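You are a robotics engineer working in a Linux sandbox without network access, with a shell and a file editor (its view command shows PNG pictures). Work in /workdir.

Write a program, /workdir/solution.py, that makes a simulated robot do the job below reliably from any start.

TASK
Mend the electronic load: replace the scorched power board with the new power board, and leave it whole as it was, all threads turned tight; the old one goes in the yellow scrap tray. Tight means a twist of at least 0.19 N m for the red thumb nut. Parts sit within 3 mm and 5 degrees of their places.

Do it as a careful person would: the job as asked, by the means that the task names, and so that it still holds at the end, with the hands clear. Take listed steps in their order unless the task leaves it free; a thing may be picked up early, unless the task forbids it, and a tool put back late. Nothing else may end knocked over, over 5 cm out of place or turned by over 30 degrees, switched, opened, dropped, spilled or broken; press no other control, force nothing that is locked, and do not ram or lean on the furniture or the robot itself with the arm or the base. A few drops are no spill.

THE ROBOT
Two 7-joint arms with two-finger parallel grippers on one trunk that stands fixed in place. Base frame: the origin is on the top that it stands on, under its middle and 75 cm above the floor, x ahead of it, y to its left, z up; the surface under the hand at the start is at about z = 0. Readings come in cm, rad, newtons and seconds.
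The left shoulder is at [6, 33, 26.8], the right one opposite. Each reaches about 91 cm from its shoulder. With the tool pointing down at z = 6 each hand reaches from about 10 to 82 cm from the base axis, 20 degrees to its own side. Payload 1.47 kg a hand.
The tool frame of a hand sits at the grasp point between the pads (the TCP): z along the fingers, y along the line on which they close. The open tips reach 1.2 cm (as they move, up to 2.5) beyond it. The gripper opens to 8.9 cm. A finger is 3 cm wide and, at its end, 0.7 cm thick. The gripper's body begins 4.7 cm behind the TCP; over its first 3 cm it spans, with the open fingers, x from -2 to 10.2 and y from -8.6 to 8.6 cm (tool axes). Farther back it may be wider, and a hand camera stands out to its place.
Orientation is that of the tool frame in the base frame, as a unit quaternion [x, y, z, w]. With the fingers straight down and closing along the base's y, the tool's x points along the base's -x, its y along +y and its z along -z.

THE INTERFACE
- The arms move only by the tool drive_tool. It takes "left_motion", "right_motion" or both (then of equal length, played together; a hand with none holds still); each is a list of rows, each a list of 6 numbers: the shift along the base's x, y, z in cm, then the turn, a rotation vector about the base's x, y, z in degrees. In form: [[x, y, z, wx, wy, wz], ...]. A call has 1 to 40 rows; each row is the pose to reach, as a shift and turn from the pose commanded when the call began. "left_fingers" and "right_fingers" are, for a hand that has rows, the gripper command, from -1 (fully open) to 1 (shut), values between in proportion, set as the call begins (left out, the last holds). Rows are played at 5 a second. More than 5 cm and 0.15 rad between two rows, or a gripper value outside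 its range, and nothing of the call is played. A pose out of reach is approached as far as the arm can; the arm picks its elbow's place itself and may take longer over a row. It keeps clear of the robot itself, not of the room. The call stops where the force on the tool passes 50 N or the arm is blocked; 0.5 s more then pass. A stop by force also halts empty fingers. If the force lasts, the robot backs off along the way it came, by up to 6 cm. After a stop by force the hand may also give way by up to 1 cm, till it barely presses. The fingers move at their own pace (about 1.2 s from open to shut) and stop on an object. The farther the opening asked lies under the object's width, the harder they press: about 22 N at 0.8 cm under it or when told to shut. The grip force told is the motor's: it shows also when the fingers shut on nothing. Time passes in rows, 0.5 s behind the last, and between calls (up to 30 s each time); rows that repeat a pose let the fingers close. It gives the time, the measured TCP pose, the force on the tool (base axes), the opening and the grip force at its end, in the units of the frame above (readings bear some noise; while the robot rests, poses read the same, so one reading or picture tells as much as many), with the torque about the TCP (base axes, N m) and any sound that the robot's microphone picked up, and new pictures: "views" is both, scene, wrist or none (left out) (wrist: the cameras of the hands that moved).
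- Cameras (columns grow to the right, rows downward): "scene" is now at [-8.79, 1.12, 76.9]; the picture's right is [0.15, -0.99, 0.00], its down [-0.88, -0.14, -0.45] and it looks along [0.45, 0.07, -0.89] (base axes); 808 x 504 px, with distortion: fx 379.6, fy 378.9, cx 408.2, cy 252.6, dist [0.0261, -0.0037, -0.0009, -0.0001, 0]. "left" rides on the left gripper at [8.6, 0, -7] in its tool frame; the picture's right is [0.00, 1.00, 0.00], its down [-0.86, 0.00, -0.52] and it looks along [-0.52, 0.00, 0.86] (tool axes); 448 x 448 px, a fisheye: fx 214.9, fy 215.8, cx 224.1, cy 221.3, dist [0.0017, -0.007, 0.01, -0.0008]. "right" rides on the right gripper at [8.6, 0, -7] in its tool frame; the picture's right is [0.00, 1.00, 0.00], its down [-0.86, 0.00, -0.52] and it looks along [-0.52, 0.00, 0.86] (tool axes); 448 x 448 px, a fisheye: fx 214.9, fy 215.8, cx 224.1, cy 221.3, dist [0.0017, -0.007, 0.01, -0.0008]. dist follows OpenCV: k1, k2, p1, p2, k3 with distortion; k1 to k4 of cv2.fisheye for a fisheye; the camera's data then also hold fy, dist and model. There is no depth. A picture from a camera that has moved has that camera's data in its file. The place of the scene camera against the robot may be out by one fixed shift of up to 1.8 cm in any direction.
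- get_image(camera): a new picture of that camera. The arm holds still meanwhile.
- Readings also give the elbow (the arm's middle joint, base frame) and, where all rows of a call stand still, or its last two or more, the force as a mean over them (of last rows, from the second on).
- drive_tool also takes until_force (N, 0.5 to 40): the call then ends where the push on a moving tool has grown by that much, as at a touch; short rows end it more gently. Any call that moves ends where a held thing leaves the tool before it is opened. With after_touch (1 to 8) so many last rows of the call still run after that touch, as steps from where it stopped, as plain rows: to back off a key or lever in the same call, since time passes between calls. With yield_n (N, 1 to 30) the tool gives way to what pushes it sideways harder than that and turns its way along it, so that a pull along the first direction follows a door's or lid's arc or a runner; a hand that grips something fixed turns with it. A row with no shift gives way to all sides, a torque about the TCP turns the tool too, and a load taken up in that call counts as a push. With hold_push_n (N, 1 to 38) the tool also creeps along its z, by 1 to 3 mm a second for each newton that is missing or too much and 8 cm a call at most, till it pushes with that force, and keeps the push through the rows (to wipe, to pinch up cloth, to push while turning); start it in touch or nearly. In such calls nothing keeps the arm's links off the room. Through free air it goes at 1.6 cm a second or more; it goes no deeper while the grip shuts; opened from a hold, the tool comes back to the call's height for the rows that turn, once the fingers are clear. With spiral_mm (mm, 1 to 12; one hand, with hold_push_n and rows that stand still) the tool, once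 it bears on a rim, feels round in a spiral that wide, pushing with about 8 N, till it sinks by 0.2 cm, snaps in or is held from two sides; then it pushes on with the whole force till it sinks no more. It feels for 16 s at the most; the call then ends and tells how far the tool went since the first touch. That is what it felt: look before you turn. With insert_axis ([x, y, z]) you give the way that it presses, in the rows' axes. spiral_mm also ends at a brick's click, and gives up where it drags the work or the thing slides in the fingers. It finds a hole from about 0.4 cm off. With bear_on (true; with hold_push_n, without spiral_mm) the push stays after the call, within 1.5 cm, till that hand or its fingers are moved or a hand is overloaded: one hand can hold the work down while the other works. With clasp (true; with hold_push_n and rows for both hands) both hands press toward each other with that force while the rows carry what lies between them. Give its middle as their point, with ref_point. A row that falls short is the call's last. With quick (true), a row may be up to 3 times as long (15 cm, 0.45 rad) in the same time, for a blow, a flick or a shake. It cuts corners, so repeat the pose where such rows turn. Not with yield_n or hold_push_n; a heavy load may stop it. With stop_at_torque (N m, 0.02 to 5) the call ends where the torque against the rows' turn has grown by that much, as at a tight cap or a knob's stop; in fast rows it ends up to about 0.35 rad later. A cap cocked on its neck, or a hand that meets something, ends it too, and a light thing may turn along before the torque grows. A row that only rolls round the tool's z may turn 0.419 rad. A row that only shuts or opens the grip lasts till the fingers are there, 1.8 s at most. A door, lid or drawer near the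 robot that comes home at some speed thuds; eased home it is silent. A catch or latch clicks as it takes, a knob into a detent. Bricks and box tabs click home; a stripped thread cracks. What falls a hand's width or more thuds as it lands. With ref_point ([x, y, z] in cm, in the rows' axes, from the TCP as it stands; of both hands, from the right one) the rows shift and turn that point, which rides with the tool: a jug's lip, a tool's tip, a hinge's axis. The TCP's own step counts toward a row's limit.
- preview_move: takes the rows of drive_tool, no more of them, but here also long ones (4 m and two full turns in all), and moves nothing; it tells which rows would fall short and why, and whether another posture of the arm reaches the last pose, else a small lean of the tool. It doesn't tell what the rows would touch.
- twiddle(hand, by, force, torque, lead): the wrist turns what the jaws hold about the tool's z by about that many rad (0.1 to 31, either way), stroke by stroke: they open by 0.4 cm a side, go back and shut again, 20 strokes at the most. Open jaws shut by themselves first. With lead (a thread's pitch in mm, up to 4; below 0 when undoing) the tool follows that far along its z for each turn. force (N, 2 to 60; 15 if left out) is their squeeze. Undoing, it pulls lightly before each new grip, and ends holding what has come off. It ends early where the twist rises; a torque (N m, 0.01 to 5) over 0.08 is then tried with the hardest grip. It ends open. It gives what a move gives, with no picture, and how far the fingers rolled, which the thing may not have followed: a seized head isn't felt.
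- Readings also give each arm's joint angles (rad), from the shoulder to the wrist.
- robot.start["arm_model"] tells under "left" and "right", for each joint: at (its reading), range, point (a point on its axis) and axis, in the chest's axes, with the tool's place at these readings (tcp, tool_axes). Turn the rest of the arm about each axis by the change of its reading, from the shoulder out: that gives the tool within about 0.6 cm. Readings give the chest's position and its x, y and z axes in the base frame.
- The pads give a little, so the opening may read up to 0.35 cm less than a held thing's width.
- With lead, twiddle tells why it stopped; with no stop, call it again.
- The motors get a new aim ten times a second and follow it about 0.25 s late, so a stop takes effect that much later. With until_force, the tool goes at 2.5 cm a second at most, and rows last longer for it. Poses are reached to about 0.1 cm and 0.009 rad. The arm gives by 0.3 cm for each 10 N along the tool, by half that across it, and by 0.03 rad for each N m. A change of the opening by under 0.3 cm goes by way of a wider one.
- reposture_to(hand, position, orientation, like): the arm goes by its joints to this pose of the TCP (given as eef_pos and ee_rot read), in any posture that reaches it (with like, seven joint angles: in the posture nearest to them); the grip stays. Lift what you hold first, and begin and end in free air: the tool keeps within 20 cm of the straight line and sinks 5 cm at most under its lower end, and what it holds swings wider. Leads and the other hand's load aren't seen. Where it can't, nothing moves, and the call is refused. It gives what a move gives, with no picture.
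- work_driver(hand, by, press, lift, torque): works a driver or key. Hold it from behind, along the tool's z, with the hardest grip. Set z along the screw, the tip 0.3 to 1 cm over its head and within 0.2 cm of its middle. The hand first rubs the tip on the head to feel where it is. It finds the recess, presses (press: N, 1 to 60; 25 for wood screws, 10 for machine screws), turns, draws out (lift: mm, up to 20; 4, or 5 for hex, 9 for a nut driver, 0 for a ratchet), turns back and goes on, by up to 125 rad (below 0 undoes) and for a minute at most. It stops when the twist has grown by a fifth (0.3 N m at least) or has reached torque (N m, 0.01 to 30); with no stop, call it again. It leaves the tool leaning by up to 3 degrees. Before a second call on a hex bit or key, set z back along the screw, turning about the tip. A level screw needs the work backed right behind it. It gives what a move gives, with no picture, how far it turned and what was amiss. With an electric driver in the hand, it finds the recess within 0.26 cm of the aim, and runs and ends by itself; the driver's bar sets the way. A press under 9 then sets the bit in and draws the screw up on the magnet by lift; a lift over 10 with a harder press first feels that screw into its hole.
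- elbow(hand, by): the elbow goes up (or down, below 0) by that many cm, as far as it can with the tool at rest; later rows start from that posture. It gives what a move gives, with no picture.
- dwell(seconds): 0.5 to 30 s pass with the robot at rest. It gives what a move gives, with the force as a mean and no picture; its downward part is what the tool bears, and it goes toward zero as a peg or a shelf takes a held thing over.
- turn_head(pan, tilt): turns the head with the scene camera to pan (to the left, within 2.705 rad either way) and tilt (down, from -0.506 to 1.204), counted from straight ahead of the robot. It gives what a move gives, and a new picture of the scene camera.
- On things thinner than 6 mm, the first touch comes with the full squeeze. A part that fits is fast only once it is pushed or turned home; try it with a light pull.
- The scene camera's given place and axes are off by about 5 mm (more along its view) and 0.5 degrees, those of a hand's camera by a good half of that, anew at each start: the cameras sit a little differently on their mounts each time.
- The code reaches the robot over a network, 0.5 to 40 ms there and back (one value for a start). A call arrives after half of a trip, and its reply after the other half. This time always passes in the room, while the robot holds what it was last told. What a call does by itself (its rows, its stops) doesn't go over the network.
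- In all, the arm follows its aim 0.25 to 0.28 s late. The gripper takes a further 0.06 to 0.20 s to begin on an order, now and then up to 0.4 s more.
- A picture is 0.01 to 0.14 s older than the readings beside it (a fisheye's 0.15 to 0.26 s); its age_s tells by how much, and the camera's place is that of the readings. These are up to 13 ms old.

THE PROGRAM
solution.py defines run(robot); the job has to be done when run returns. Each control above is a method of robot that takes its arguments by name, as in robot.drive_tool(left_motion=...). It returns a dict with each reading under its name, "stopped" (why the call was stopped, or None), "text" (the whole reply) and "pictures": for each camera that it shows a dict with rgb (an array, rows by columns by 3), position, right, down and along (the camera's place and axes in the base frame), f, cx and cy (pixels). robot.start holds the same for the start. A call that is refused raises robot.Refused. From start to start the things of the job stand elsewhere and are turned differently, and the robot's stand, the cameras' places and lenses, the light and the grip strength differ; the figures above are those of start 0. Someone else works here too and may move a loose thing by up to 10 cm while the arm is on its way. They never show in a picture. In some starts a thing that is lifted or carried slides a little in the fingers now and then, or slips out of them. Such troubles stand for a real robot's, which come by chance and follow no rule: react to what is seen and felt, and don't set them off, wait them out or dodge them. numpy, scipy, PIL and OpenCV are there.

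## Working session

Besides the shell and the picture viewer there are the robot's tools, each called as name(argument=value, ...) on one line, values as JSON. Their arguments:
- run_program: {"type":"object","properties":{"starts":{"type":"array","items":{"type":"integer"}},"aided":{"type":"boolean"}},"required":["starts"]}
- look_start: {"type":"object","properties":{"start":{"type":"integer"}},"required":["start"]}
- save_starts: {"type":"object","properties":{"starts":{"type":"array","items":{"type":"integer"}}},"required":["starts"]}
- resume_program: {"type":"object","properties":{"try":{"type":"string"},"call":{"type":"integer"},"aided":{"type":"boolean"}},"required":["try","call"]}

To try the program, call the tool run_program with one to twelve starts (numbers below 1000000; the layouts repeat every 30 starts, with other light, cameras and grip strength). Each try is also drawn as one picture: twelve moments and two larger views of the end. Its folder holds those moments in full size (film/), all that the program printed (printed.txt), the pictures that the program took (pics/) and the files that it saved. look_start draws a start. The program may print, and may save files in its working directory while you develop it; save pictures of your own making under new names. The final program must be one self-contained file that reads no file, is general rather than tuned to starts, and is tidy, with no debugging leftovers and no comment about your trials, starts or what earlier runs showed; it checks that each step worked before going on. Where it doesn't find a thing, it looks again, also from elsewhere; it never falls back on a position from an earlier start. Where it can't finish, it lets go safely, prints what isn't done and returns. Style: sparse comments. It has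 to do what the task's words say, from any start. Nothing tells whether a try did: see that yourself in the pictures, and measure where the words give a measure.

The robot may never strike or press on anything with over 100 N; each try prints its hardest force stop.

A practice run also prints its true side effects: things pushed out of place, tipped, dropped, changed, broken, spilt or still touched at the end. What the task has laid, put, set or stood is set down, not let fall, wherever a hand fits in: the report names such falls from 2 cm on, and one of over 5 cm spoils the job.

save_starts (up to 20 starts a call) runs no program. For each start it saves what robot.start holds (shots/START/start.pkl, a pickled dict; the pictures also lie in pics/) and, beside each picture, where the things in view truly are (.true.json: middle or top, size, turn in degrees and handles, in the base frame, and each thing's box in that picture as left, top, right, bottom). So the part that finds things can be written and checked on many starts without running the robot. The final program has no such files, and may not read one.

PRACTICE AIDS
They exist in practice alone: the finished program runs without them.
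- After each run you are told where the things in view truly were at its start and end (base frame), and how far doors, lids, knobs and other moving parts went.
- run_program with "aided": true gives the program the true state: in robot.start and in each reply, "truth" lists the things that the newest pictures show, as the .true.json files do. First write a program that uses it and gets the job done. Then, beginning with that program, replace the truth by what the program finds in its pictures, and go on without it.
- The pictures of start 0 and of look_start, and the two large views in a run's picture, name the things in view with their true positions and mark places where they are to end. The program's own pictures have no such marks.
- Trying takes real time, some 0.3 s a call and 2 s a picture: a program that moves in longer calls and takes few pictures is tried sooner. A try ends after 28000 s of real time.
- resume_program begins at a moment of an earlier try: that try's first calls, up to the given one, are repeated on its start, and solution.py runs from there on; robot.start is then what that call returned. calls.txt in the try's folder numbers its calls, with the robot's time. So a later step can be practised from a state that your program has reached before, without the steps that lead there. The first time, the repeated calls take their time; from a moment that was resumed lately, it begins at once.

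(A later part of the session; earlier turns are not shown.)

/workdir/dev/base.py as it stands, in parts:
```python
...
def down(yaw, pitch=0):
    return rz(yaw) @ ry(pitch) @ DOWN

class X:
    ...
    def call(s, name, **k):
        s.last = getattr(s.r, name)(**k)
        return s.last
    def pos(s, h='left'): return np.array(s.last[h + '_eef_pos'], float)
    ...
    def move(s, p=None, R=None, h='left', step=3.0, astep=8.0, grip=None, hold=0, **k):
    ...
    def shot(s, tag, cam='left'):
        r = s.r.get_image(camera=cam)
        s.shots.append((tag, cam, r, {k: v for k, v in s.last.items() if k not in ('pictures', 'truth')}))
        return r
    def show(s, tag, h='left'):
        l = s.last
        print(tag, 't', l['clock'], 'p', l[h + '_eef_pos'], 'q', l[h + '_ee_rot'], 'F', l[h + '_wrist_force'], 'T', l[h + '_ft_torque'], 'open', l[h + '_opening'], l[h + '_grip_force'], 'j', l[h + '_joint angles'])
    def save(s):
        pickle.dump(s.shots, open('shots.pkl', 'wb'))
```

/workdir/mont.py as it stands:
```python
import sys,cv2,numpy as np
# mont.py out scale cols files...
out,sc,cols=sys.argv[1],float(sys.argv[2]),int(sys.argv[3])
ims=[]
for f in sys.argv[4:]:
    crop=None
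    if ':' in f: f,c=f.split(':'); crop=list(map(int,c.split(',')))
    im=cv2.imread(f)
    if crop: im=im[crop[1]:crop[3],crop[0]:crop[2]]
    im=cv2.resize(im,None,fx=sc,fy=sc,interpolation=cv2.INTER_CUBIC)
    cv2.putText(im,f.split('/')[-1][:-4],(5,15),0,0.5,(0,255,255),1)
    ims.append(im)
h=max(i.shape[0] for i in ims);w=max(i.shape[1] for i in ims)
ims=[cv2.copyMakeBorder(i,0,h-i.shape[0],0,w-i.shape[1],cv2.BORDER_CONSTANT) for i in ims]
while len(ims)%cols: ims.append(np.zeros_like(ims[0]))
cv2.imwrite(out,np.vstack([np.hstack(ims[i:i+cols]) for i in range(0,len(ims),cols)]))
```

View /workdir/v/a.png

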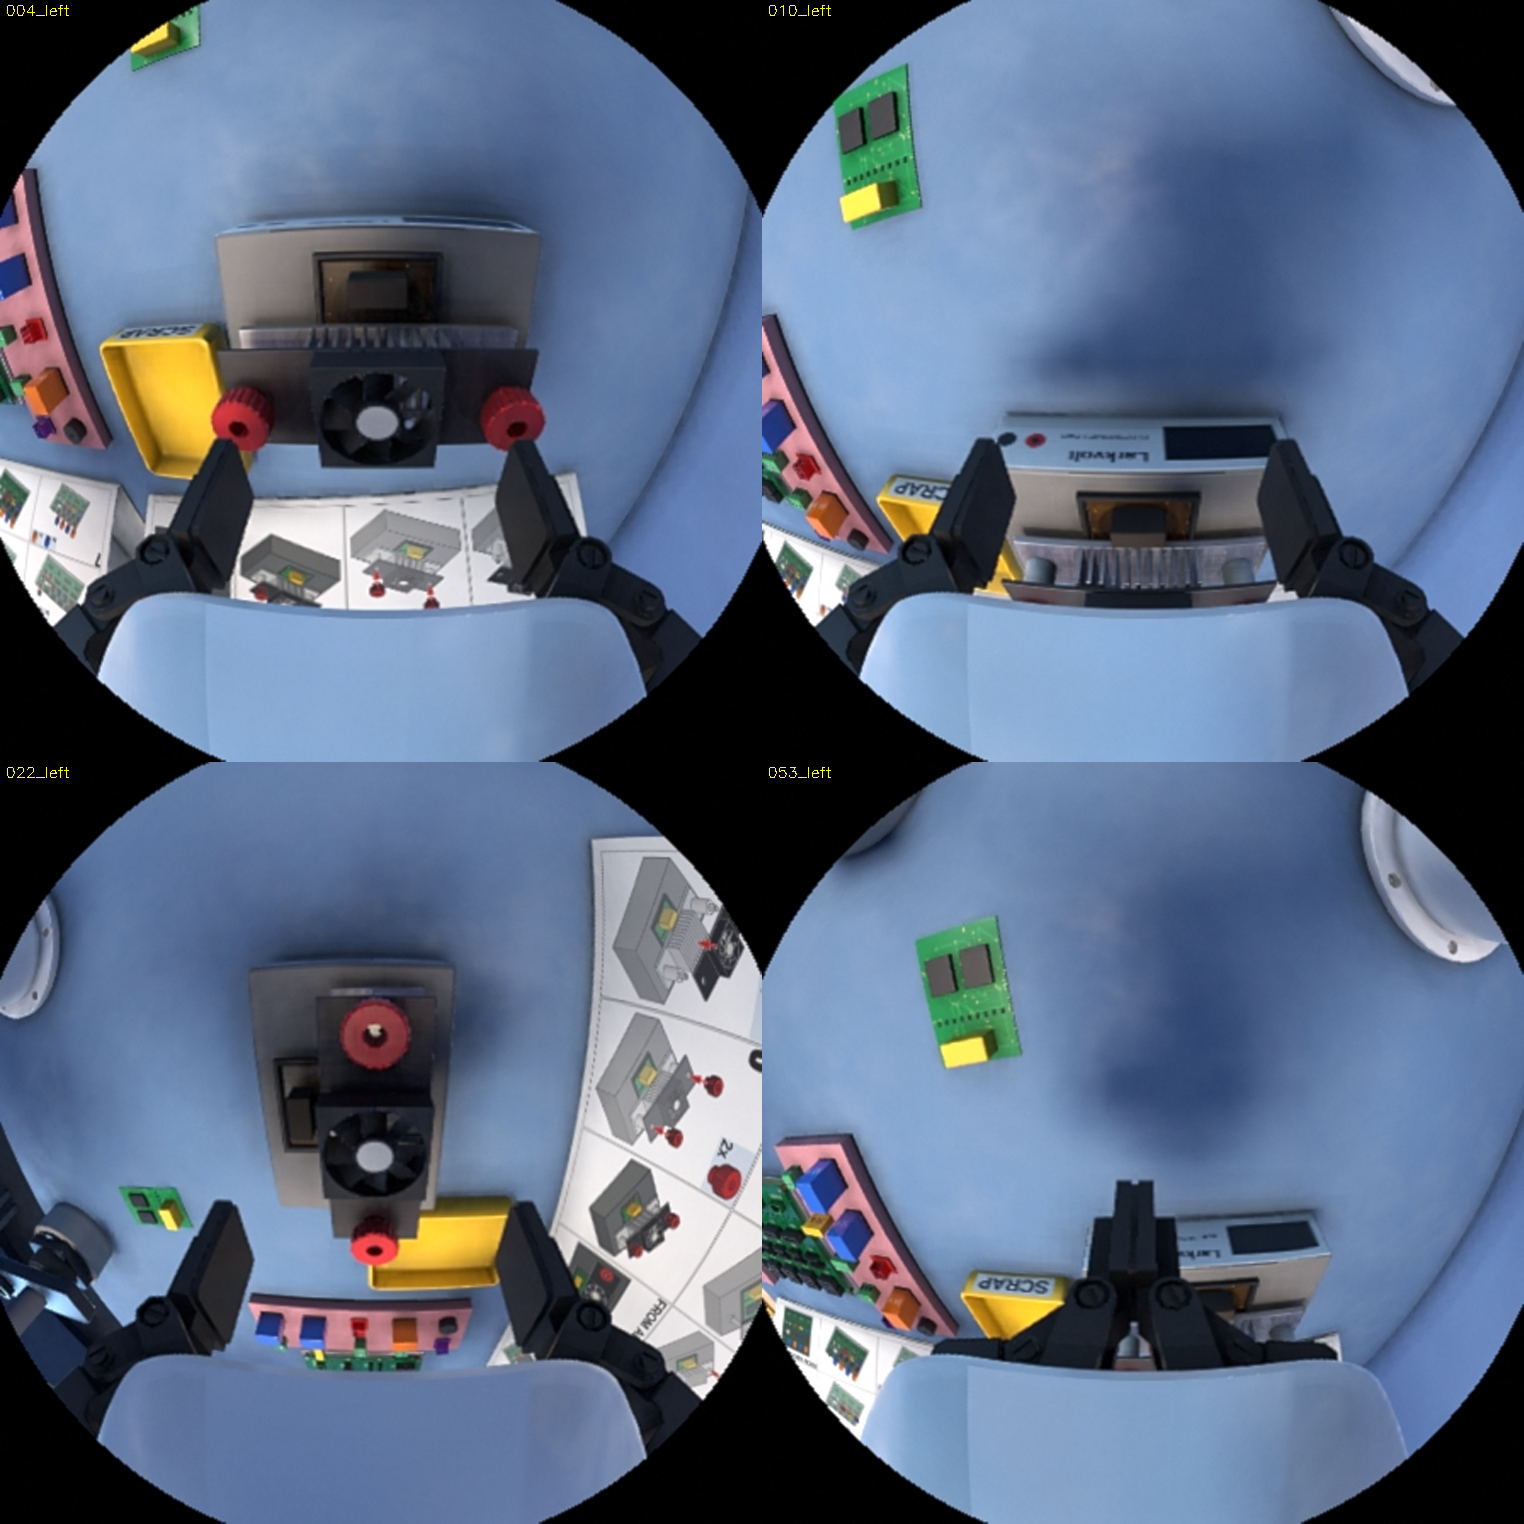

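```bash
cd /workdir/dev && cat > kin.py <<'E'
import numpy as np, pickle
from scipy.spatial.transform import Rotation as Rot
class Kin:
    def __init__(s, start, h):
        m = start['arm_model'][h]
        s.at = np.array(m['at']); s.lim = np.array(m['range'])
        s.pt = np.array(m['point']) + np.array(start['chest position'])
        s.ax = np.array(m['axis']); s.ax /= np.linalg.norm(s.ax, axis=1)[:, None]
        s.tcp = np.array(m['tcp']) + np.array(start['chest position'])
        s.R0 = np.array(m['tool_axes']).T
    def fk(s, q):
        R = np.eye(3); t = np.zeros(3); P = []; A = []
        for i in range(7):
            p = R @ s.pt[i] + t; a = R @ s.ax[i]
            P.append(p); A.append(a)
            Q = Rot.from_rotvec(a * (q[i] - s.at[i])).as_matrix()
            R = Q @ R; t = Q @ (t - p) + p
        return R @ s.tcp + t, R @ s.R0, np.array(P), np.array(A)
    def ik(s, p, R, q0, n=100, pull=None):
        q = np.array(q0, float)
        for _ in range(n):
            pp, RR, P, A = s.fk(q)
            e = np.r_[(p - pp) / 30, Rot.from_matrix(R @ RR.T).as_rotvec()]
            J = np.vstack([np.cross(A, pp - P).T / 30, A.T])
            Ji = J.T @ np.linalg.inv(J @ J.T + 1e-4 * np.eye(6))
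            dq = Ji @ e
            if pull is not None: dq += (np.eye(7) - Ji @ J) @ (0.2 * (pull - q) * np.array([0,0,1,0,0,0,0]))
            dq *= min(1, 0.3 / (np.abs(dq).max() + 1e-9))
            q = np.clip(q + dq, s.lim[:, 0], s.lim[:, 1])
            if np.abs(dq).max() < 1e-4: break
        return q, np.linalg.norm(e[:3]) * 30, np.linalg.norm(e[3:])
if __name__ == '__main__':
    np.set_printoptions(precision=2, suppress=True, linewidth=150)
    st = pickle.load(open('../shots/0/start.pkl', 'rb'))
    sh = pickle.load(open('../runs/004_start0/shots.pkl', 'rb'))
    K = Kin(st, 'left')
    for tag, cam, r, l in sh[:11]:
        p, R, P, A = K.fk(l['left_joint angles'])
        print(tag, p, l['left_eef_pos'], P[3], l['left_elbow'])
    for h in ('left','right'):
        K = Kin(st, h)
        p, R, P, A = K.fk(np.zeros(7)); print(h, p, R, P, A, sep='\n')
E
python3 kin.py
```

```text
top [37.31 19.07 22.13] [37.32, 19.06, 22.11] [-5.14 15.26 47.96] [-4.97, 15.24, 48.01]
top14 [37.34 18.85 13.77] [37.35, 18.85, 13.76] [-3.56 15.11 48.59] [-3.56, 14.97, 48.76]
nut [37.37 24.72 14.16] [37.44, 24.7, 14.17] [-2.56 15.15 49.03] [-2.83, 15.08, 49.06]
front [27.38 19.04  8.69] [27.41, 18.95, 8.7] [-13.69  17.95  43.31] [-13.52, 17.92, 43.46]
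45 [31.56 18.92 16.02] [31.55, 18.91, 16.01] [-8.96  8.27 33.93] [-8.69, 8.2, 34.05]
90 [31.52 18.89 16.02] [31.53, 18.92, 16.01] [-8.85  8.06 33.42] [-8.97, 7.91, 33.29]
0 [31.54 18.82 16.05] [31.54, 18.91, 16.01] [-8.84  8.07 33.48] [-8.6, 8.26, 33.74]
-45 [37.48 18.91 16.07] [37.43, 18.9, 16.04] [-4.35 10.6  43.46] [-4.3, 10.46, 43.35]
-90 [37.4  19.18 15.94] [37.42, 19.15, 15.95] [-4.24 13.59 46.92] [-4.3, 13.55, 46.85]
board [22.27  6.79 16.72] [22.3, 6.77, 16.7] [-16.94  14.04  27.69] [-16.8, 13.82, 27.62]
('grip', -1) [22.15 14.82 10.89] [22.15, 14.77, 10.88] [-18.56  16.31  24.54] [-18.51, 16.44, 24.45]
left
[ -4.12  33.01 115.03]
[[-1.  0. -0.]
 [-0. -1.  0.]
 [-0.  0.  1.]]
[[  5.99  33.01  26.8 ]
 [  5.99  33.01  26.8 ]
 [  5.99  33.01  56.1 ]
 [ 11.24  33.01  56.11]
 [  3.5   33.01  90.35]
 [  3.5   33.01  90.35]
 [ -4.11  33.01 100.05]]
[[ 0.  0. -1.]
 [-0.  1.  0.]
 [ 0. -0. -1.]
 [-0.  1. -0.]
 [ 0. -0. -1.]
 [-0.  1. -0.]
 [ 0. -0. -1.]]
right
[ -4.12 -32.99 115.03]
[[-1.  0. -0.]
 [-0. -1.  0.]
 [-0.  0.  1.]]
[[  5.99 -32.99  26.8 ]
 [  5.99 -32.99  26.8 ]
 [  5.99 -32.99  56.1 ]
 [ 11.24 -32.99  56.1 ]
 [  3.49 -32.98  90.35]
 [  3.49 -32.98  90.35]
 [ -4.12 -32.99 100.05]]
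[[ 0.  0.  1.]
 [-0.  1.  0.]
 [-0.  0.  1.]
 [-0.  1.  0.]
 [-0.  0.  1.]
 [ 0.  1. -0.]
 [-0.  0.  1.]]
```

```bash
cd /workdir/dev && cat > e2.py <<'E'
import time
def run(robot):
    x = X(robot); h = 'right'
    t0 = time.time()
    def T(tag): print('  [wall %.1f sim %.1f] %s' % (time.time() - t0, x.last['clock'], tag))
    def prev(p, R, h='right'):
        d = np.array(p) - x.pos(h); w = Rot.from_matrix(R @ x.R(h).T).as_rotvec(degrees=True)
        r = robot.preview_move(**{h + '_motion': [list(map(float, np.r_[d[:2], 0, w])), list(map(float, np.r_[d, w]))]})
        print(p, h, {k: v for k, v in r.items() if k not in ('truth', 'pictures')})
    x.move([25, 0, 20], down(-45), h); T('move'); print(x.last['text']); print({k: v for k, v in x.last.items() if 'allow' in k})
    for p in ([37.4, 24.6, 11], [37.4, 29.6, 11], [32.4, 34.6, 11], [32.4, 34.6, 9], [1.1, 12.2, 3], [3.3, 17, 3], [9, 17.2, 3], [8.4, 10.4, 3], [18.3, 29.5, 3], [22, 4, 3], [22, -5, 3], [15, 0, 3]):
        for yaw in (0, -90, -170):
            print('yaw', yaw, end=' '); prev(p, down(yaw)); 
        T('prev')
    for g in (-1, -0.5, 0, 0.5, 0.75, 1):
        x.move([25, 0, 3.5], down(-45), h, grip=g, hold=4); T('move')
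        x.shot(('grip', g), h); T('shot')
        x.move([25, 0, 0], None, h, step=0.2, until_force=2); x.show(('touch', g), h); T('touch')
    print(x.last['text'])
    x.move([25, 0, 6], down(-45), h, grip=-1)
    x.move([25, 10, 18], down(0), h); T('move')
    for yaw in (0, -45, -90, -135, -180, -225, -270):
        x.move([37.4, 19, 16], down(yaw), h, hold=2); x.show(yaw, h); T('move'); x.shot(('load', yaw), h)
    x.move([37.4, 19, 18], down(-180), h)
    x.move([37.4, 24.6, 16], down(-90), h); x.show('over', h)
    x.move([37.4, 24.6, 11.6], down(-90), h, grip=0, step=1, hold=2); x.show('at nut', h); x.shot('nut', h)
    for by in (-3.0,):
        r = x.call('twiddle', hand=h, by=by, lead=-1.0, force=20); print(r['text']); T('twiddle'); print({k: v for k, v in r.items() if k not in ('truth', 'pictures', 'text')})
    x.shot('nut2', h)
    print([t for t in x.shots[-1][2]['truth'] if 'nut' in t['name']])
    x.save()
E
cat base.py e2.py > ../solution.py
```

```text
(no output)
```

run_program(starts=[0], aided=true)

```text
start 0: the program ran to its end; ended at 75 s after 77 calls; force stops 0; side effects: none; picture: runs/005_start0/film.png
truly, at the start (base frame, cm): new power board middle [15.1, 5.9, 0.9], turned 93.0 degrees; heat sink middle [37.4, 19.0, 6.5], turned -90.0 degrees; cooling fan middle [37.4, 19.0, 9.0], turned -90.0 degrees; white spacer middle [37.4, 24.6, 6.9], turned -90.0 degrees; white spacer middle [37.4, 13.4, 6.9], turned -90.0 degrees; red thumb nut middle [37.4, 24.6, 9.4], turned -90.0 degrees; red thumb nut middle [37.4, 13.4, 9.4], turned -90.0 degrees; scorched power board middle [36.0, 19.0, 5.5], turned -90.0 degrees; scrap top [43.0, 4.0, 0.4], turned -90.0 degrees; orange cube relay middle [40.5, -8.9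, 2.9], turned -90.0 degrees; round buzzer middle [45.5, -8.9, 1.9], turned -90.0 degrees; purple driver module middle [45.5, -14.1, 2.1], turned -90.0 degrees; electronic load middle [36.0, 19.0, 4.6], turned -90.0 degrees; three-way terminal middle [40.5, -14.1, 2.1], turned -90.0 degrees; electronic load leaflet middle [62.6, 16.9, 13.3], turned -85.0 degrees; red driver module middle [35.5, -8.9, 2.1], turned -90.0 degrees
truly, at the end (base frame, cm): new power board middle [15.1, 5.9, 0.9], turned 93.0 degrees; heat sink middle [37.4, 19.0, 6.5], turned -90.0 degrees; cooling fan middle [37.4, 19.0, 9.0], turned -90.0 degrees; white spacer middle [37.4, 24.6, 6.9], turned -90.0 degrees; red thumb nut middle [37.4, 24.6, 9.5], turned 82.0 degrees; red thumb nut middle [37.4, 13.4, 9.4], turned -90.0 degrees; scorched power board middle [36.0, 19.0, 5.5], turned -90.0 degrees; scrap top [43.0, 4.0, 0.4], turned -90.0 degrees; electronic load middle [36.0, 19.0, 4.6], turned -90.0 degrees; yellow scrap tray middle [43.0, 4.0, 1.4], turned -90.0 degrees; electronic load leaflet middle [62.6, 16.9, 13.3], turned -85.0 degrees; orange cube relay middle [40.5, -8.9, 2.9], turned -90.0 degrees; red driver module middle [35.5, -8.9, 2.1], turned -90.0 degrees; blue cube relay middle [30.5, -8.9, 2.9], turned -90.0 degrees; round buzzer middle [45.5, -8.9, 1.9], turned -90.0 degrees; blue cube relay middle [25.5, -8.9, 2.9], turned -90.0 degrees
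 open 8.89 0.0 j [1.269, 0.541, -0.311, 1.524, 0.18, 1.105, 2.487]
  [wall 63.3 sim 44.7] move
over t 50.6 p [37.44, 24.75, 16.03] q [0.707, 0.707, 0.001, 0.0] F [-1.6, -0.1, 0.0] T [0.02, -0.01, -0.01] open 8.89 0.1 j [0.935, 0.733, 0.216, 1.201, -0.155, 1.222, -0.421]
at nut t 52.5 p [37.36, 24.48, 11.62] q [0.708, 0.707, -0.001, 0.001] F [0.2, 0.0, 0.3] T [-0.01, 0.01, -0.03] open 4.49 0.1 j [0.929, 0.759, 0.213, 1.283, -0.164, 1.115, -0.412]
clock: 74.7
left_eef_pos: [44.08, 37.0, 31.35]
left_ee_rot: [0.0, 1.0, 0.0, 0.0]
left_wrist_force: [1.7, 0.4, 0.7]
left_mean force: [0.15, 0.02, 0.24]
left_ft_torque: [0.02, 0.0, -0.03]
left_opening: 8.86
left_grip_force: 0.1
left_joint angles: [-0.775, -0.394, 0.555, 2.121, 0.208, 1.367, 2.845]
left_elbow: [2.74, 26.07, 55.53]
right_eef_pos: [37.37, 24.64, 11.65]
right_ee_rot: [0.323, 0.946, -0.003, -0.003]
right_wrist_force: [-0.2, 0.9, 0.9]
right_mean force: [0.23, 0.19, 0.02]
right_ft_torque: [0.03, -0.01, 0.02]
right_opening: 3.91
right_grip_force: 0.0
right_joint angles: [0.812, 0.798, 0.4, 1.257, -0.305, 1.15, -1.257]
right_elbow: [21.1, -13.82, 43.59]
chest position: [-0.01, 0.01, 26.8]
chest axes: [[1.0, 0.0, 0.0], [0.0, 1.0, 0.0], [0.0, 0.0, 1.0]]
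head pan, tilt: [0.154, 1.1]
fingers rolled: -3.002
strokes: 3
  [wall 104.5 sim 74.7] twiddle
{'stopped': None, 'clock': 74.7, 'left_eef_pos': [44.08, 37.0, 31.35], 'left_ee_rot': [0.0, 1.0, 0.0, 0.0], 'left_wrist_force': [1.7, 0.4, 0.7], 'left_mean force': [0.15, 0.02, 0.24], 'left_ft_torque': [0.02, 0.0, -0.03], 'left_opening': 8.86, 'left_grip_force': 0.1, 'left_joint angles': [-0.775, -0.394, 0.555, 2.121, 0.208, 1.367, 2.845], 'left_elbow': [2.74, 26.07, 55.53], 'right_eef_pos': [37.37, 24.64, 11.65], 'right_ee_rot': [0.323, 0.946, -0.003, -0.003], 'right_wrist_force': [-0.2, 0.9, 0.9], 'right_mean force': [0.23, 0.19, 0.02], 'right_ft_torque': [0.03, -0.01, 0.02], 'right_opening': 3.91, 'right_grip_force': 0.0, 'right_joint angles': [0.812, 0.798, 0.4, 1.257, -0.305, 1.15, -1.257], 'right_elbow': [21.1, -13.82, 43.59], 'chest position': [-0.01, 0.01, 26.8], 'chest axes': [[1.0, 0.0, 0.0], [0.0, 1.0, 0.0], [0.0, 0.0, 1.0]], 'head pan, tilt': [0.154, 1.1], 'fingers rolled': -3.002, 'strokes': 3}
[{'name': 'red thumb nut', 'centre': [37.4, 24.6, 9.5], 'size': [2.6, 2.6, 2.0], 'yaw': 82.0, 'tilt': 0, 'foot_top_z': [8.5, 10.5]}, {'name': 'red thumb nut', 'centre': [37.4, 13.4, 9.4], 'size': [2.6, 2.6, 2.0], 'yaw': -90.0, 'tilt': 0, 'foot_top_z': [8.4, 10.4]}]
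```

```bash
cd /workdir; cat $(ls -d runs/* | tail -1)/printed.txt | cut -c1-420 | head -150
```

```text
  [wall 1.9 sim 2.4] move
clock: 2.4
left_eef_pos: [44.08, 37.0, 31.35]
left_ee_rot: [0.0, 1.0, 0.0, 0.0]
left_wrist_force: [-0.7, 0.8, 0.3]
left_ft_torque: [0.0, -0.02, -0.02]
left_opening: 8.86
left_grip_force: 0.0
left_joint angles: [-0.775, -0.394, 0.555, 2.119, 0.209, 1.367, 2.843]
left_elbow: [2.74, 26.07, 55.53]
right_eef_pos: [24.95, -0.05, 20.11]
right_ee_rot: [0.384, 0.923, 0.0, -0.001]
right_wrist_force: [0.3, -0.1, 0.0]
right_ft_torque: [0.02, 0.02, 0.02]
right_opening: 8.86
right_grip_force: 0.0
right_joint angles: [0.611, -0.293, 0.414, 2.398, 0.14, 1.019, -1.417]
right_elbow: [1.54, -33.57, 55.94]
right joints allow a turn about the tool's z of: [5.061, -1.745]
chest position: [-0.01, 0.01, 26.8]
chest axes: [[1.0, 0.0, 0.0], [0.0, 1.0, 0.0], [0.0, 0.0, 1.0]]
head pan, tilt: [0.154, 1.1]
{"right joints allow a turn about the tool's z of": [5.061, -1.745]}
yaw 0 [37.4, 24.6, 11] right {'stopped': None, 'text': 'every row is in reach', 'every row is in reach': ''}
yaw -90 [37.4, 24.6, 11] right {'stopped': None, 'text': 'every row is in reach', 'every row is in reach': ''}
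yaw -170 [37.4, 24.6, 11] right {'stopped': None, 'text': 'every row is in reach', 'every row is in reach': ''}
  [wall 2.6 sim 2.4] prev
yaw 0 [37.4, 29.6, 11] right {'stopped': None, 'text': 'every row is in reach', 'every row is in reach': ''}
yaw -90 [37.4, 29.6, 11] right {'stopped': None, 'text': 'every row is in reach', 'every row is in reach': ''}
yaw -170 [37.4, 29.6, 11] right {'stopped': None, 'text': 'every row is in reach', 'every row is in reach': ''}
  [wall 3.4 sim 2.4] prev
yaw 0 [32.4, 34.6, 11] right {'stopped': None, 'text': 'right hand would fall short: row 1, 2 (row 1: the arm is stretched; short by 2.8 cm and 0.07 rad; no clear posture reaches the last pose from here; it does with the tool turned by [0.262, 0.0, 0.0] rad about the base axes)', 'right hand would fall short': 'row 1, 2 (row 1: the arm is stretched; short by 2.8 cm and 0.07 rad; no clear posture reaches the last pose
yaw -90 [32.4, 34.6, 11] right {'stopped': None, 'text': 'right hand would fall short: row 1, 2 (row 1: the arm is stretched; short by 2.9 cm and 0.07 rad; no clear posture reaches the last pose from here; it does with the tool turned by [0.262, 0.0, 0.0] rad about the base axes)', 'right hand would fall short': 'row 1, 2 (row 1: the arm is stretched; short by 2.9 cm and 0.07 rad; no clear posture reaches the last po
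yaw -170 [32.4, 34.6, 11] right {'stopped': None, 'text': 'right hand would fall short: row 1, 2 (row 1: the arm is stretched; short by 3.0 cm and 0.175 rad; no clear posture reaches the last pose from here; it does with the tool turned by [0.262, 0.052, 0.0] rad about the base axes)', 'right hand would fall short': 'row 1, 2 (row 1: the arm is stretched; short by 3.0 cm and 0.175 rad; no clear posture reaches the la
  [wall 4.9 sim 2.4] prev
yaw 0 [32.4, 34.6, 9] right {'stopped': None, 'text': 'right hand would fall short: row 1, 2 (row 1: the arm is stretched; short by 2.8 cm and 0.07 rad; no clear posture reaches the last pose from here; it does with the tool turned by [0.262, 0.0, 0.0] rad about the base axes)', 'right hand would fall short': 'row 1, 2 (row 1: the arm is stretched; short by 2.8 cm and 0.07 rad; no clear posture reaches the last pose 
yaw -90 [32.4, 34.6, 9] right {'stopped': None, 'text': 'right hand would fall short: row 1, 2 (row 1: the arm is stretched; short by 2.9 cm and 0.07 rad; no clear posture reaches the last pose from here; it does with the tool turned by [0.262, 0.0, 0.0] rad about the base axes)', 'right hand would fall short': 'row 1, 2 (row 1: the arm is stretched; short by 2.9 cm and 0.07 rad; no clear posture reaches the last pos
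yaw -170 [32.4, 34.6, 9] right {'stopped': None, 'text': 'right hand would fall short: row 1, 2 (row 1: the arm is stretched; short by 3.0 cm and 0.175 rad; no clear posture reaches the last pose from here; it does with the tool turned by [0.262, 0.052, 0.0] rad about the base axes)', 'right hand would fall short': 'row 1, 2 (row 1: the arm is stretched; short by 3.0 cm and 0.175 rad; no clear posture reaches the las
  [wall 6.5 sim 2.4] prev
yaw 0 [1.1, 12.2, 3] right {'stopped': None, 'text': 'every row is in reach', 'every row is in reach': ''}
yaw -90 [1.1, 12.2, 3] right {'stopped': None, 'text': 'every row is in reach', 'every row is in reach': ''}
yaw -170 [1.1, 12.2, 3] right {'stopped': None, 'text': 'every row is in reach', 'every row is in reach': ''}
  [wall 7.3 sim 2.4] prev
yaw 0 [3.3, 17, 3] right {'stopped': None, 'text': 'right hand would fall short: row 1, 2 (row 1: the arm would meet the other arm; short by 6.8 cm and 0.209 rad; another posture of the arm reaches the last pose)', 'right hand would fall short': 'row 1, 2 (row 1: the arm would meet the other arm; short by 6.8 cm and 0.209 rad; another posture of the arm reaches the last pose)'}
yaw -90 [3.3, 17, 3] right {'stopped': None, 'text': 'right hand would fall short: row 1, 2 (row 1: the arm would meet the other arm; short by 11.0 cm and 0.314 rad; no clear posture reaches the last pose from here; it does with the tool turned by [0.192, 0.192, 0.0] rad about the base axes)', 'right hand would fall short': 'row 1, 2 (row 1: the arm would meet the other arm; short by 11.0 cm and 0.314 rad; no clear p
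yaw -170 [3.3, 17, 3] right {'stopped': None, 'text': 'right hand would fall short: row 1, 2 (row 1: the arm would meet the other arm; short by 5.3 cm and 0.419 rad; another posture of the arm reaches the last pose)', 'right hand would fall short': 'row 1, 2 (row 1: the arm would meet the other arm; short by 5.3 cm and 0.419 rad; another posture of the arm reaches the last pose)'}
  [wall 9.1 sim 2.4] prev
yaw 0 [9, 17.2, 3] right {'stopped': None, 'text': 'right hand would fall short: row 1, 2 (row 1: the arm would meet the other arm; short by 5.6 cm and 0.192 rad; no clear posture reaches the last pose from here; it does with the tool turned by [0.0, 0.262, 0.0] rad about the base axes)', 'right hand would fall short': 'row 1, 2 (row 1: the arm would meet the other arm; short by 5.6 cm and 0.192 rad; no clear posture
yaw -90 [9, 17.2, 3] right {'stopped': None, 'text': 'right hand would fall short: row 1, 2 (row 1: the arm would meet the other arm; short by 9.4 cm and 0.314 rad; no clear posture reaches the last pose from here; it does with the tool turned by [0.192, 0.192, 0.0] rad about the base axes)', 'right hand would fall short': 'row 1, 2 (row 1: the arm would meet the other arm; short by 9.4 cm and 0.314 rad; no clear pos
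yaw -170 [9, 17.2, 3] right {'stopped': None, 'text': 'right hand would fall short: row 1, 2 (row 1: the arm would meet the other arm; short by 4.0 cm and 0.384 rad; no clear posture reaches the last pose from here; it does with the tool turned by [0.262, 0.052, 0.0] rad about the base axes)', 'right hand would fall short': 'row 1, 2 (row 1: the arm would meet the other arm; short by 4.0 cm and 0.384 rad; no clear po
  [wall 10.8 sim 2.4] prev
yaw 0 [8.4, 10.4, 3] right {'stopped': None, 'text': 'every row is in reach', 'every row is in reach': ''}
yaw -90 [8.4, 10.4, 3] right {'stopped': None, 'text': 'right hand would fall short: row 1 (row 1: the arm would meet the other arm; short by 1.1 cm and 0.035 rad; another posture of the arm reaches the last pose)', 'right hand would fall short': 'row 1 (row 1: the arm would meet the other arm; short by 1.1 cm and 0.035 rad; another posture of the arm reaches the last pose)'}
yaw -170 [8.4, 10.4, 3] right {'stopped': None, 'text': 'every row is in reach', 'every row is in reach': ''}
  [wall 11.6 sim 2.4] prev
yaw 0 [18.3, 29.5, 3] right {'stopped': None, 'text': 'right hand would fall short: row 1, 2 (row 1: the arm would meet the other arm; short by 14.3 cm and 0.367 rad; no clear posture reaches the last pose from here; it does with the tool turned by [0.0, 0.524, 0.0] rad about the base axes)', 'right hand would fall short': 'row 1, 2 (row 1: the arm would meet the other arm; short by 14.3 cm and 0.367 rad; no clear po
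yaw -90 [18.3, 29.5, 3] right {'stopped': None, 'text': 'right hand would fall short: row 1, 2 (row 1: the arm would meet the other arm; short by 15.6 cm and 0.401 rad; no clear posture reaches the last pose from here)', 'right hand would fall short': 'row 1, 2 (row 1: the arm would meet the other arm; short by 15.6 cm and 0.401 rad; no clear posture reaches the last pose from here)'}
yaw -170 [18.3, 29.5, 3] right {'stopped': None, 'text': 'right hand would fall short: row 1, 2 (row 1: the arm would meet the other arm; short by 12.8 cm and 0.925 rad; no clear posture reaches the last pose from here; it does with the tool turned by [-0.052, 0.262, 0.0] rad about the base axes)', 'right hand would fall short': 'row 1, 2 (row 1: the arm would meet the other arm; short by 12.8 cm and 0.925 rad; no cl
  [wall 13.5 sim 2.4] prev
yaw 0 [22, 4, 3] right {'stopped': None, 'text': 'every row is in reach', 'every row is in reach': ''}
yaw -90 [22, 4, 3] right {'stopped': None, 'text': 'every row is in reach', 'every row is in reach': ''}
yaw -170 [22, 4, 3] right {'stopped': None, 'text': 'every row is in reach', 'every row is in reach': ''}
  [wall 14.2 sim 2.4] prev
yaw 0 [22, -5, 3] right {'stopped': None, 'text': 'every row is in reach', 'every row is in reach': ''}
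yaw -90 [22, -5, 3] right {'stopped': None, 'text': 'every row is in reach', 'every row is in reach': ''}
yaw -170 [22, -5, 3] right {'stopped': None, 'text': 'every row is in reach', 'every row is in reach': ''}
  [wall 14.9 sim 2.4] prev
yaw 0 [15, 0, 3] right {'stopped': None, 'text': 'every row is in reach', 'every row is in reach': ''}
yaw -90 [15, 0, 3] right {'stopped': None, 'text': 'every row is in reach', 'every row is in reach': ''}
yaw -170 [15, 0, 3] right {'stopped': None, 'text': 'every row is in reach', 'every row is in reach': ''}
  [wall 15.6 sim 2.4] prev
  [wall 17.2 sim 5.6] move
  [wall 19.1 sim 5.6] shot
stopped stopped in row 14 (right hand): the force on the tool changed by as much as was asked; the commanded pose now lies on the row's line, as far along as the tool got
('touch', -1) t 8.8 p [25.01, 0.18, 1.25] q [0.384, 0.924, -0.001, 0.001] F [-1.1, 0.0, 0.5] T [0.0, -0.01, 0.04] open 8.86 0.0 j [0.611, 0.201, 0.408, 2.567, -0.209, 0.398, -1.15]
  [wall 21.2 sim 8.8] touch
  [wall 22.3 sim 10.4] move
  [wall 23.6 sim 10.4] shot
stopped stopped in row 10 (right hand): the force on the tool changed by as much as was asked; the commanded pose now lies on the row's line, as far along as the tool got
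('touch', -0.5) t 12.9 p [24.83, -0.04, 1.95] q [0.379, 0.926, 0.0, 0.001] F [-0.5, -0.8, 1.9] T [0.0, 0.02, -0.01] open 6.65 0.4 j [0.592, 0.169, 0.433, 2.578, -0.178, 0.415, -1.182]
  [wall 25.3 sim 12.9] touch
  [wall 27.1 sim 14.4] move
  [wall 28.4 sim 14.4] shot
stopped stopped in row 8 (right hand): the force on the tool changed by as much as was asked; the commanded pose now lies on the row's line, as far along as the tool got
('touch', 0) t 16.6 p [25.08, -0.07, 2.38] q [0.383, 0.924, 0.0, 0.001] F [-0.3, -0.6, 0.1] T [0.01, 0.01, 0.01] open 4.4 0.0 j [0.583, 0.157, 0.44, 2.574, -0.162, 0.429, -1.189]
  [wall 30.1 sim 16.6] touch
  [wall 31.2 sim 18.1] move
  [wall 32.9 sim 18.1] shot
stopped stopped in row 7 (right hand): the force on the tool changed by as much as was asked; the commanded pose now lies on the row's line, as far along as the tool got
('touch', 0.5) t 20.1 p [25.08, 0.01, 2.52] q [0.383, 0.924, 0.0, 0.001] F [0.0, 0.6, -0.2] T [0.02, -0.02, -0.02] open 2.2 0.1 j [0.579, 0.154, 0.445, 2.573, -0.159, 0.435, -1.192]
  [wall 34.3 sim 20.1] touch
  [wall 35.5 sim 21.6] move
  [wall 36.9 sim 21.6] shot
stopped stopped in row 6 (right hand): the force on the tool changed by as much as was asked; the commanded pose now lies on the row's line, as far along as the tool got
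('touch', 0.75) t 23.4 p [24.98, 0.05, 2.56] q [0.383, 0.924, 0.001, -0.005] F [-0.8, 0.3, 1.9] T [-0.02, 0.0, -0.02] open 1.08 0.1 j [0.569, 0.152, 0.454, 2.574, -0.133, 0.433, -1.215]
  [wall 38.1 sim 23.4] touch
  [wall 39.9 sim 24.9] move
  [wall 41.0 sim 24.9] shot
stopped stopped in row 7 (right hand): the force on the tool changed by as much as was asked; the commanded pose now lies on the row's line, as far along as the tool got
('touch', 1) t 26.9 p [24.95, -0.01, 2.45] q [0.384, 0.924, 0.0, 0.0] F [0.6, 0.4, 0.0] T [-0.03, 0.01, 0.0] open 0.01 18.1 j [0.578, 0.155, 0.449, 2.574, -0.162, 0.433, -1.187]
  [wall 42.5 sim 26.9] touch
clock: 26.9
left_eef_pos: [44.08, 37.0, 31.35]
left_ee_rot: [0.0, 1.0, 0.0, 0.0]
left_wrist_force: [-0.6, -1.0, 0.6]
left_ft_torque: [0.0, -0.03, 0.0]
left_opening: 8.86
left_grip_force: 0.1
left_joint angles: [-0.775, -0.394, 0.555, 2.121, 0.208, 1.367, 2.845]
left_elbow: [2.74, 26.07, 55.53]
right_eef_pos: [24.95, -0.01, 2.45]
right_ee_rot: [0.384, 0.924, 0.0, 0.0]
right_wrist_force: [0.6, 0.4, 0.0]
right_ft_torque: [-0.03, 0.01, 0.0]
right_opening: 0.01
right_grip_force: 18.1
right_joint angles: [0.578, 0.155, 0.449, 2.574, -0.162, 0.433, -1.187]
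right_elbow: [12.38, -26.37, 54.72]
right joints allow a turn about the tool's z of: [4.363, -2.443]
chest position: [-0.01, 0.01, 26.8]
chest axes: [[1.0, 0.0, 0.0], [0.0, 1.0, 0.0], [0.0, 0.0, 1.0]]
head pan, tilt: [0.154, 1.1]
stopped in row 7 (right hand): the force on the tool changed by as much as was asked; the commanded pose now lies on the row's line, as far along as the tool got
  [wall 44.4 sim 29.6] move
0 t 31.7 p [37.5, 18.89, 15.89] q [0.003, 1.0, -0.001, -0.001] F [0.2, 0.3, -0.2] T [0.04, -0.02, -0.03] open 8.89 0.0 j [0.667, 0.569, 0.464, 1.522, -0.271, 1.119, -1.948]
  [wall 46.4 sim 31.7] move
-45 t 33.9 p [37.44, 18.98, 16.11] q [0.382, 0.924, -0.001, -0.001] F [0.6, 0.2, -0.6] T [-0.02, 0.02, 0.01] open 8.89 0.2 j [0.761, 0.546, 0.34, 1.518, -0.192, 1.112, -1.216]
  [wall 49.0 sim 33.9] move
-90 t 36.0 p [37.39, 18.96, 15.99] q [0.707, 0.707, 0.001, 0.001] F [0.5, 0.1, 0.2] T [0.0, -0.02, -0.01] open 8.89 0.0 j [0.859, 0.531, 0.215, 1.529, -0.124, 1.096, -0.468]
  [wall 51.7 sim 36.0] move
-135 t 38.2 p [37.32, 19.0, 15.97] q [0.924, 0.384, 0.0, -0.001] F [0.1, 0.7, -0.4] T [-0.03, 0.01, 0.0] open 8.89 0.0 j [0.955, 0.524, 0.094, 1.531, -0.052, 1.091, 0.272]
  [wall 54.7 sim 38.2] move
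-180 t 40.4 p [37.44, 19.0, 16.04] q [1.0, -0.001, -0.001, -0.001] F [-0.5, -0.5, 0.4] T [-0.01, 0.04, -0.02] open 8.89 0.0 j [1.079, 0.524, -0.068, 1.527, 0.042, 1.093, 1.002]
  [wall 57.4 sim 40.4] move
-225 t 42.5 p [37.42, 18.95, 15.91] q [0.924, -0.383, -0.001, 0.002] F [-0.3, -0.1, 0.4] T [0.0, -0.02, -0.02] open 8.89 0.1 j [1.175, 0.532, -0.188, 1.524, 0.108, 1.1, 1.747]
  [wall 60.2 sim 42.5] move
-270 t 44.7 p [37.37, 19.0, 16.1] q [0.708, -0.707, -0.001, 0.0] F [0.1, 0.7, -0.1] T [-0.01, 0.0, 0.02] open 8.89 0.0 j [1.269, 0.541, -0.311, 1.524, 0.18, 1.105, 2.487]
  [wall 63.3 sim 44.7] move
over t 50.6 p [37.44, 24.75, 16.03] q [0.707, 0.707, 0.001, 0.0] F [-1.6, -0.1, 0.0] T [0.02, -0.01, -0.01] open 8.89 0.1 j [0.935, 0.733, 0.216, 1.201, -0.155, 1.222, -0.421]
at nut t 52.5 p [37.36, 24.48, 11.62] q [0.708, 0.707, -0.001, 0.001] F [0.2, 0.0, 0.3] T [-0.01, 0.01, -0.03] open 4.49 0.1 j [0.929, 0.759, 0.213, 1.283, -0.164, 1.115, -0.412]
clock: 74.7
left_eef_pos: [44.08, 37.0, 31.35]
left_ee_rot: [0.0, 1.0, 0.0, 0.0]
left_wrist_force: [1.7, 0.4, 0.7]
left_mean force: [0.15, 0.02, 0.24]
left_ft_torque: [0.02, 0.0, -0.03]
left_opening: 8.86
left_grip_force: 0.1
left_joint angles: [-0.775, -0.394, 0.555, 2.121, 0.208, 1.367, 2.845]
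left_elbow: [2.74, 26.07, 55.53]
```

```bash
cd /workdir; ls runs/005_start0/pics | grep png | tr '\n' ' '; python3 - <<'E'
import glob,os
f=sorted(glob.glob('runs/005_start0/pics/*right.png'))
os.system('python3 mont.py v/a.png 1.15 3 '+' '.join(f[-9:]))
os.system('python3 mont.py v/b.png 1 2 shots/7/pics/000_scene.png shots/23/pics/000_scene.png shots/17/pics/000_scene.png shots/28/pics/000_scene.png shots/27/pics/000_scene.png shots/15/pics/000_scene.png')
E
```

```text
000_left.png 000_right.png 000_scene.png 040_right.png 043_right.png 047_right.png 051_right.png 054_right.png 058_right.png 064_right.png 066_right.png 069_right.png 071_right.png 073_right.png 076_right.png 078_right.png 083_right.png 086_right.png 
```

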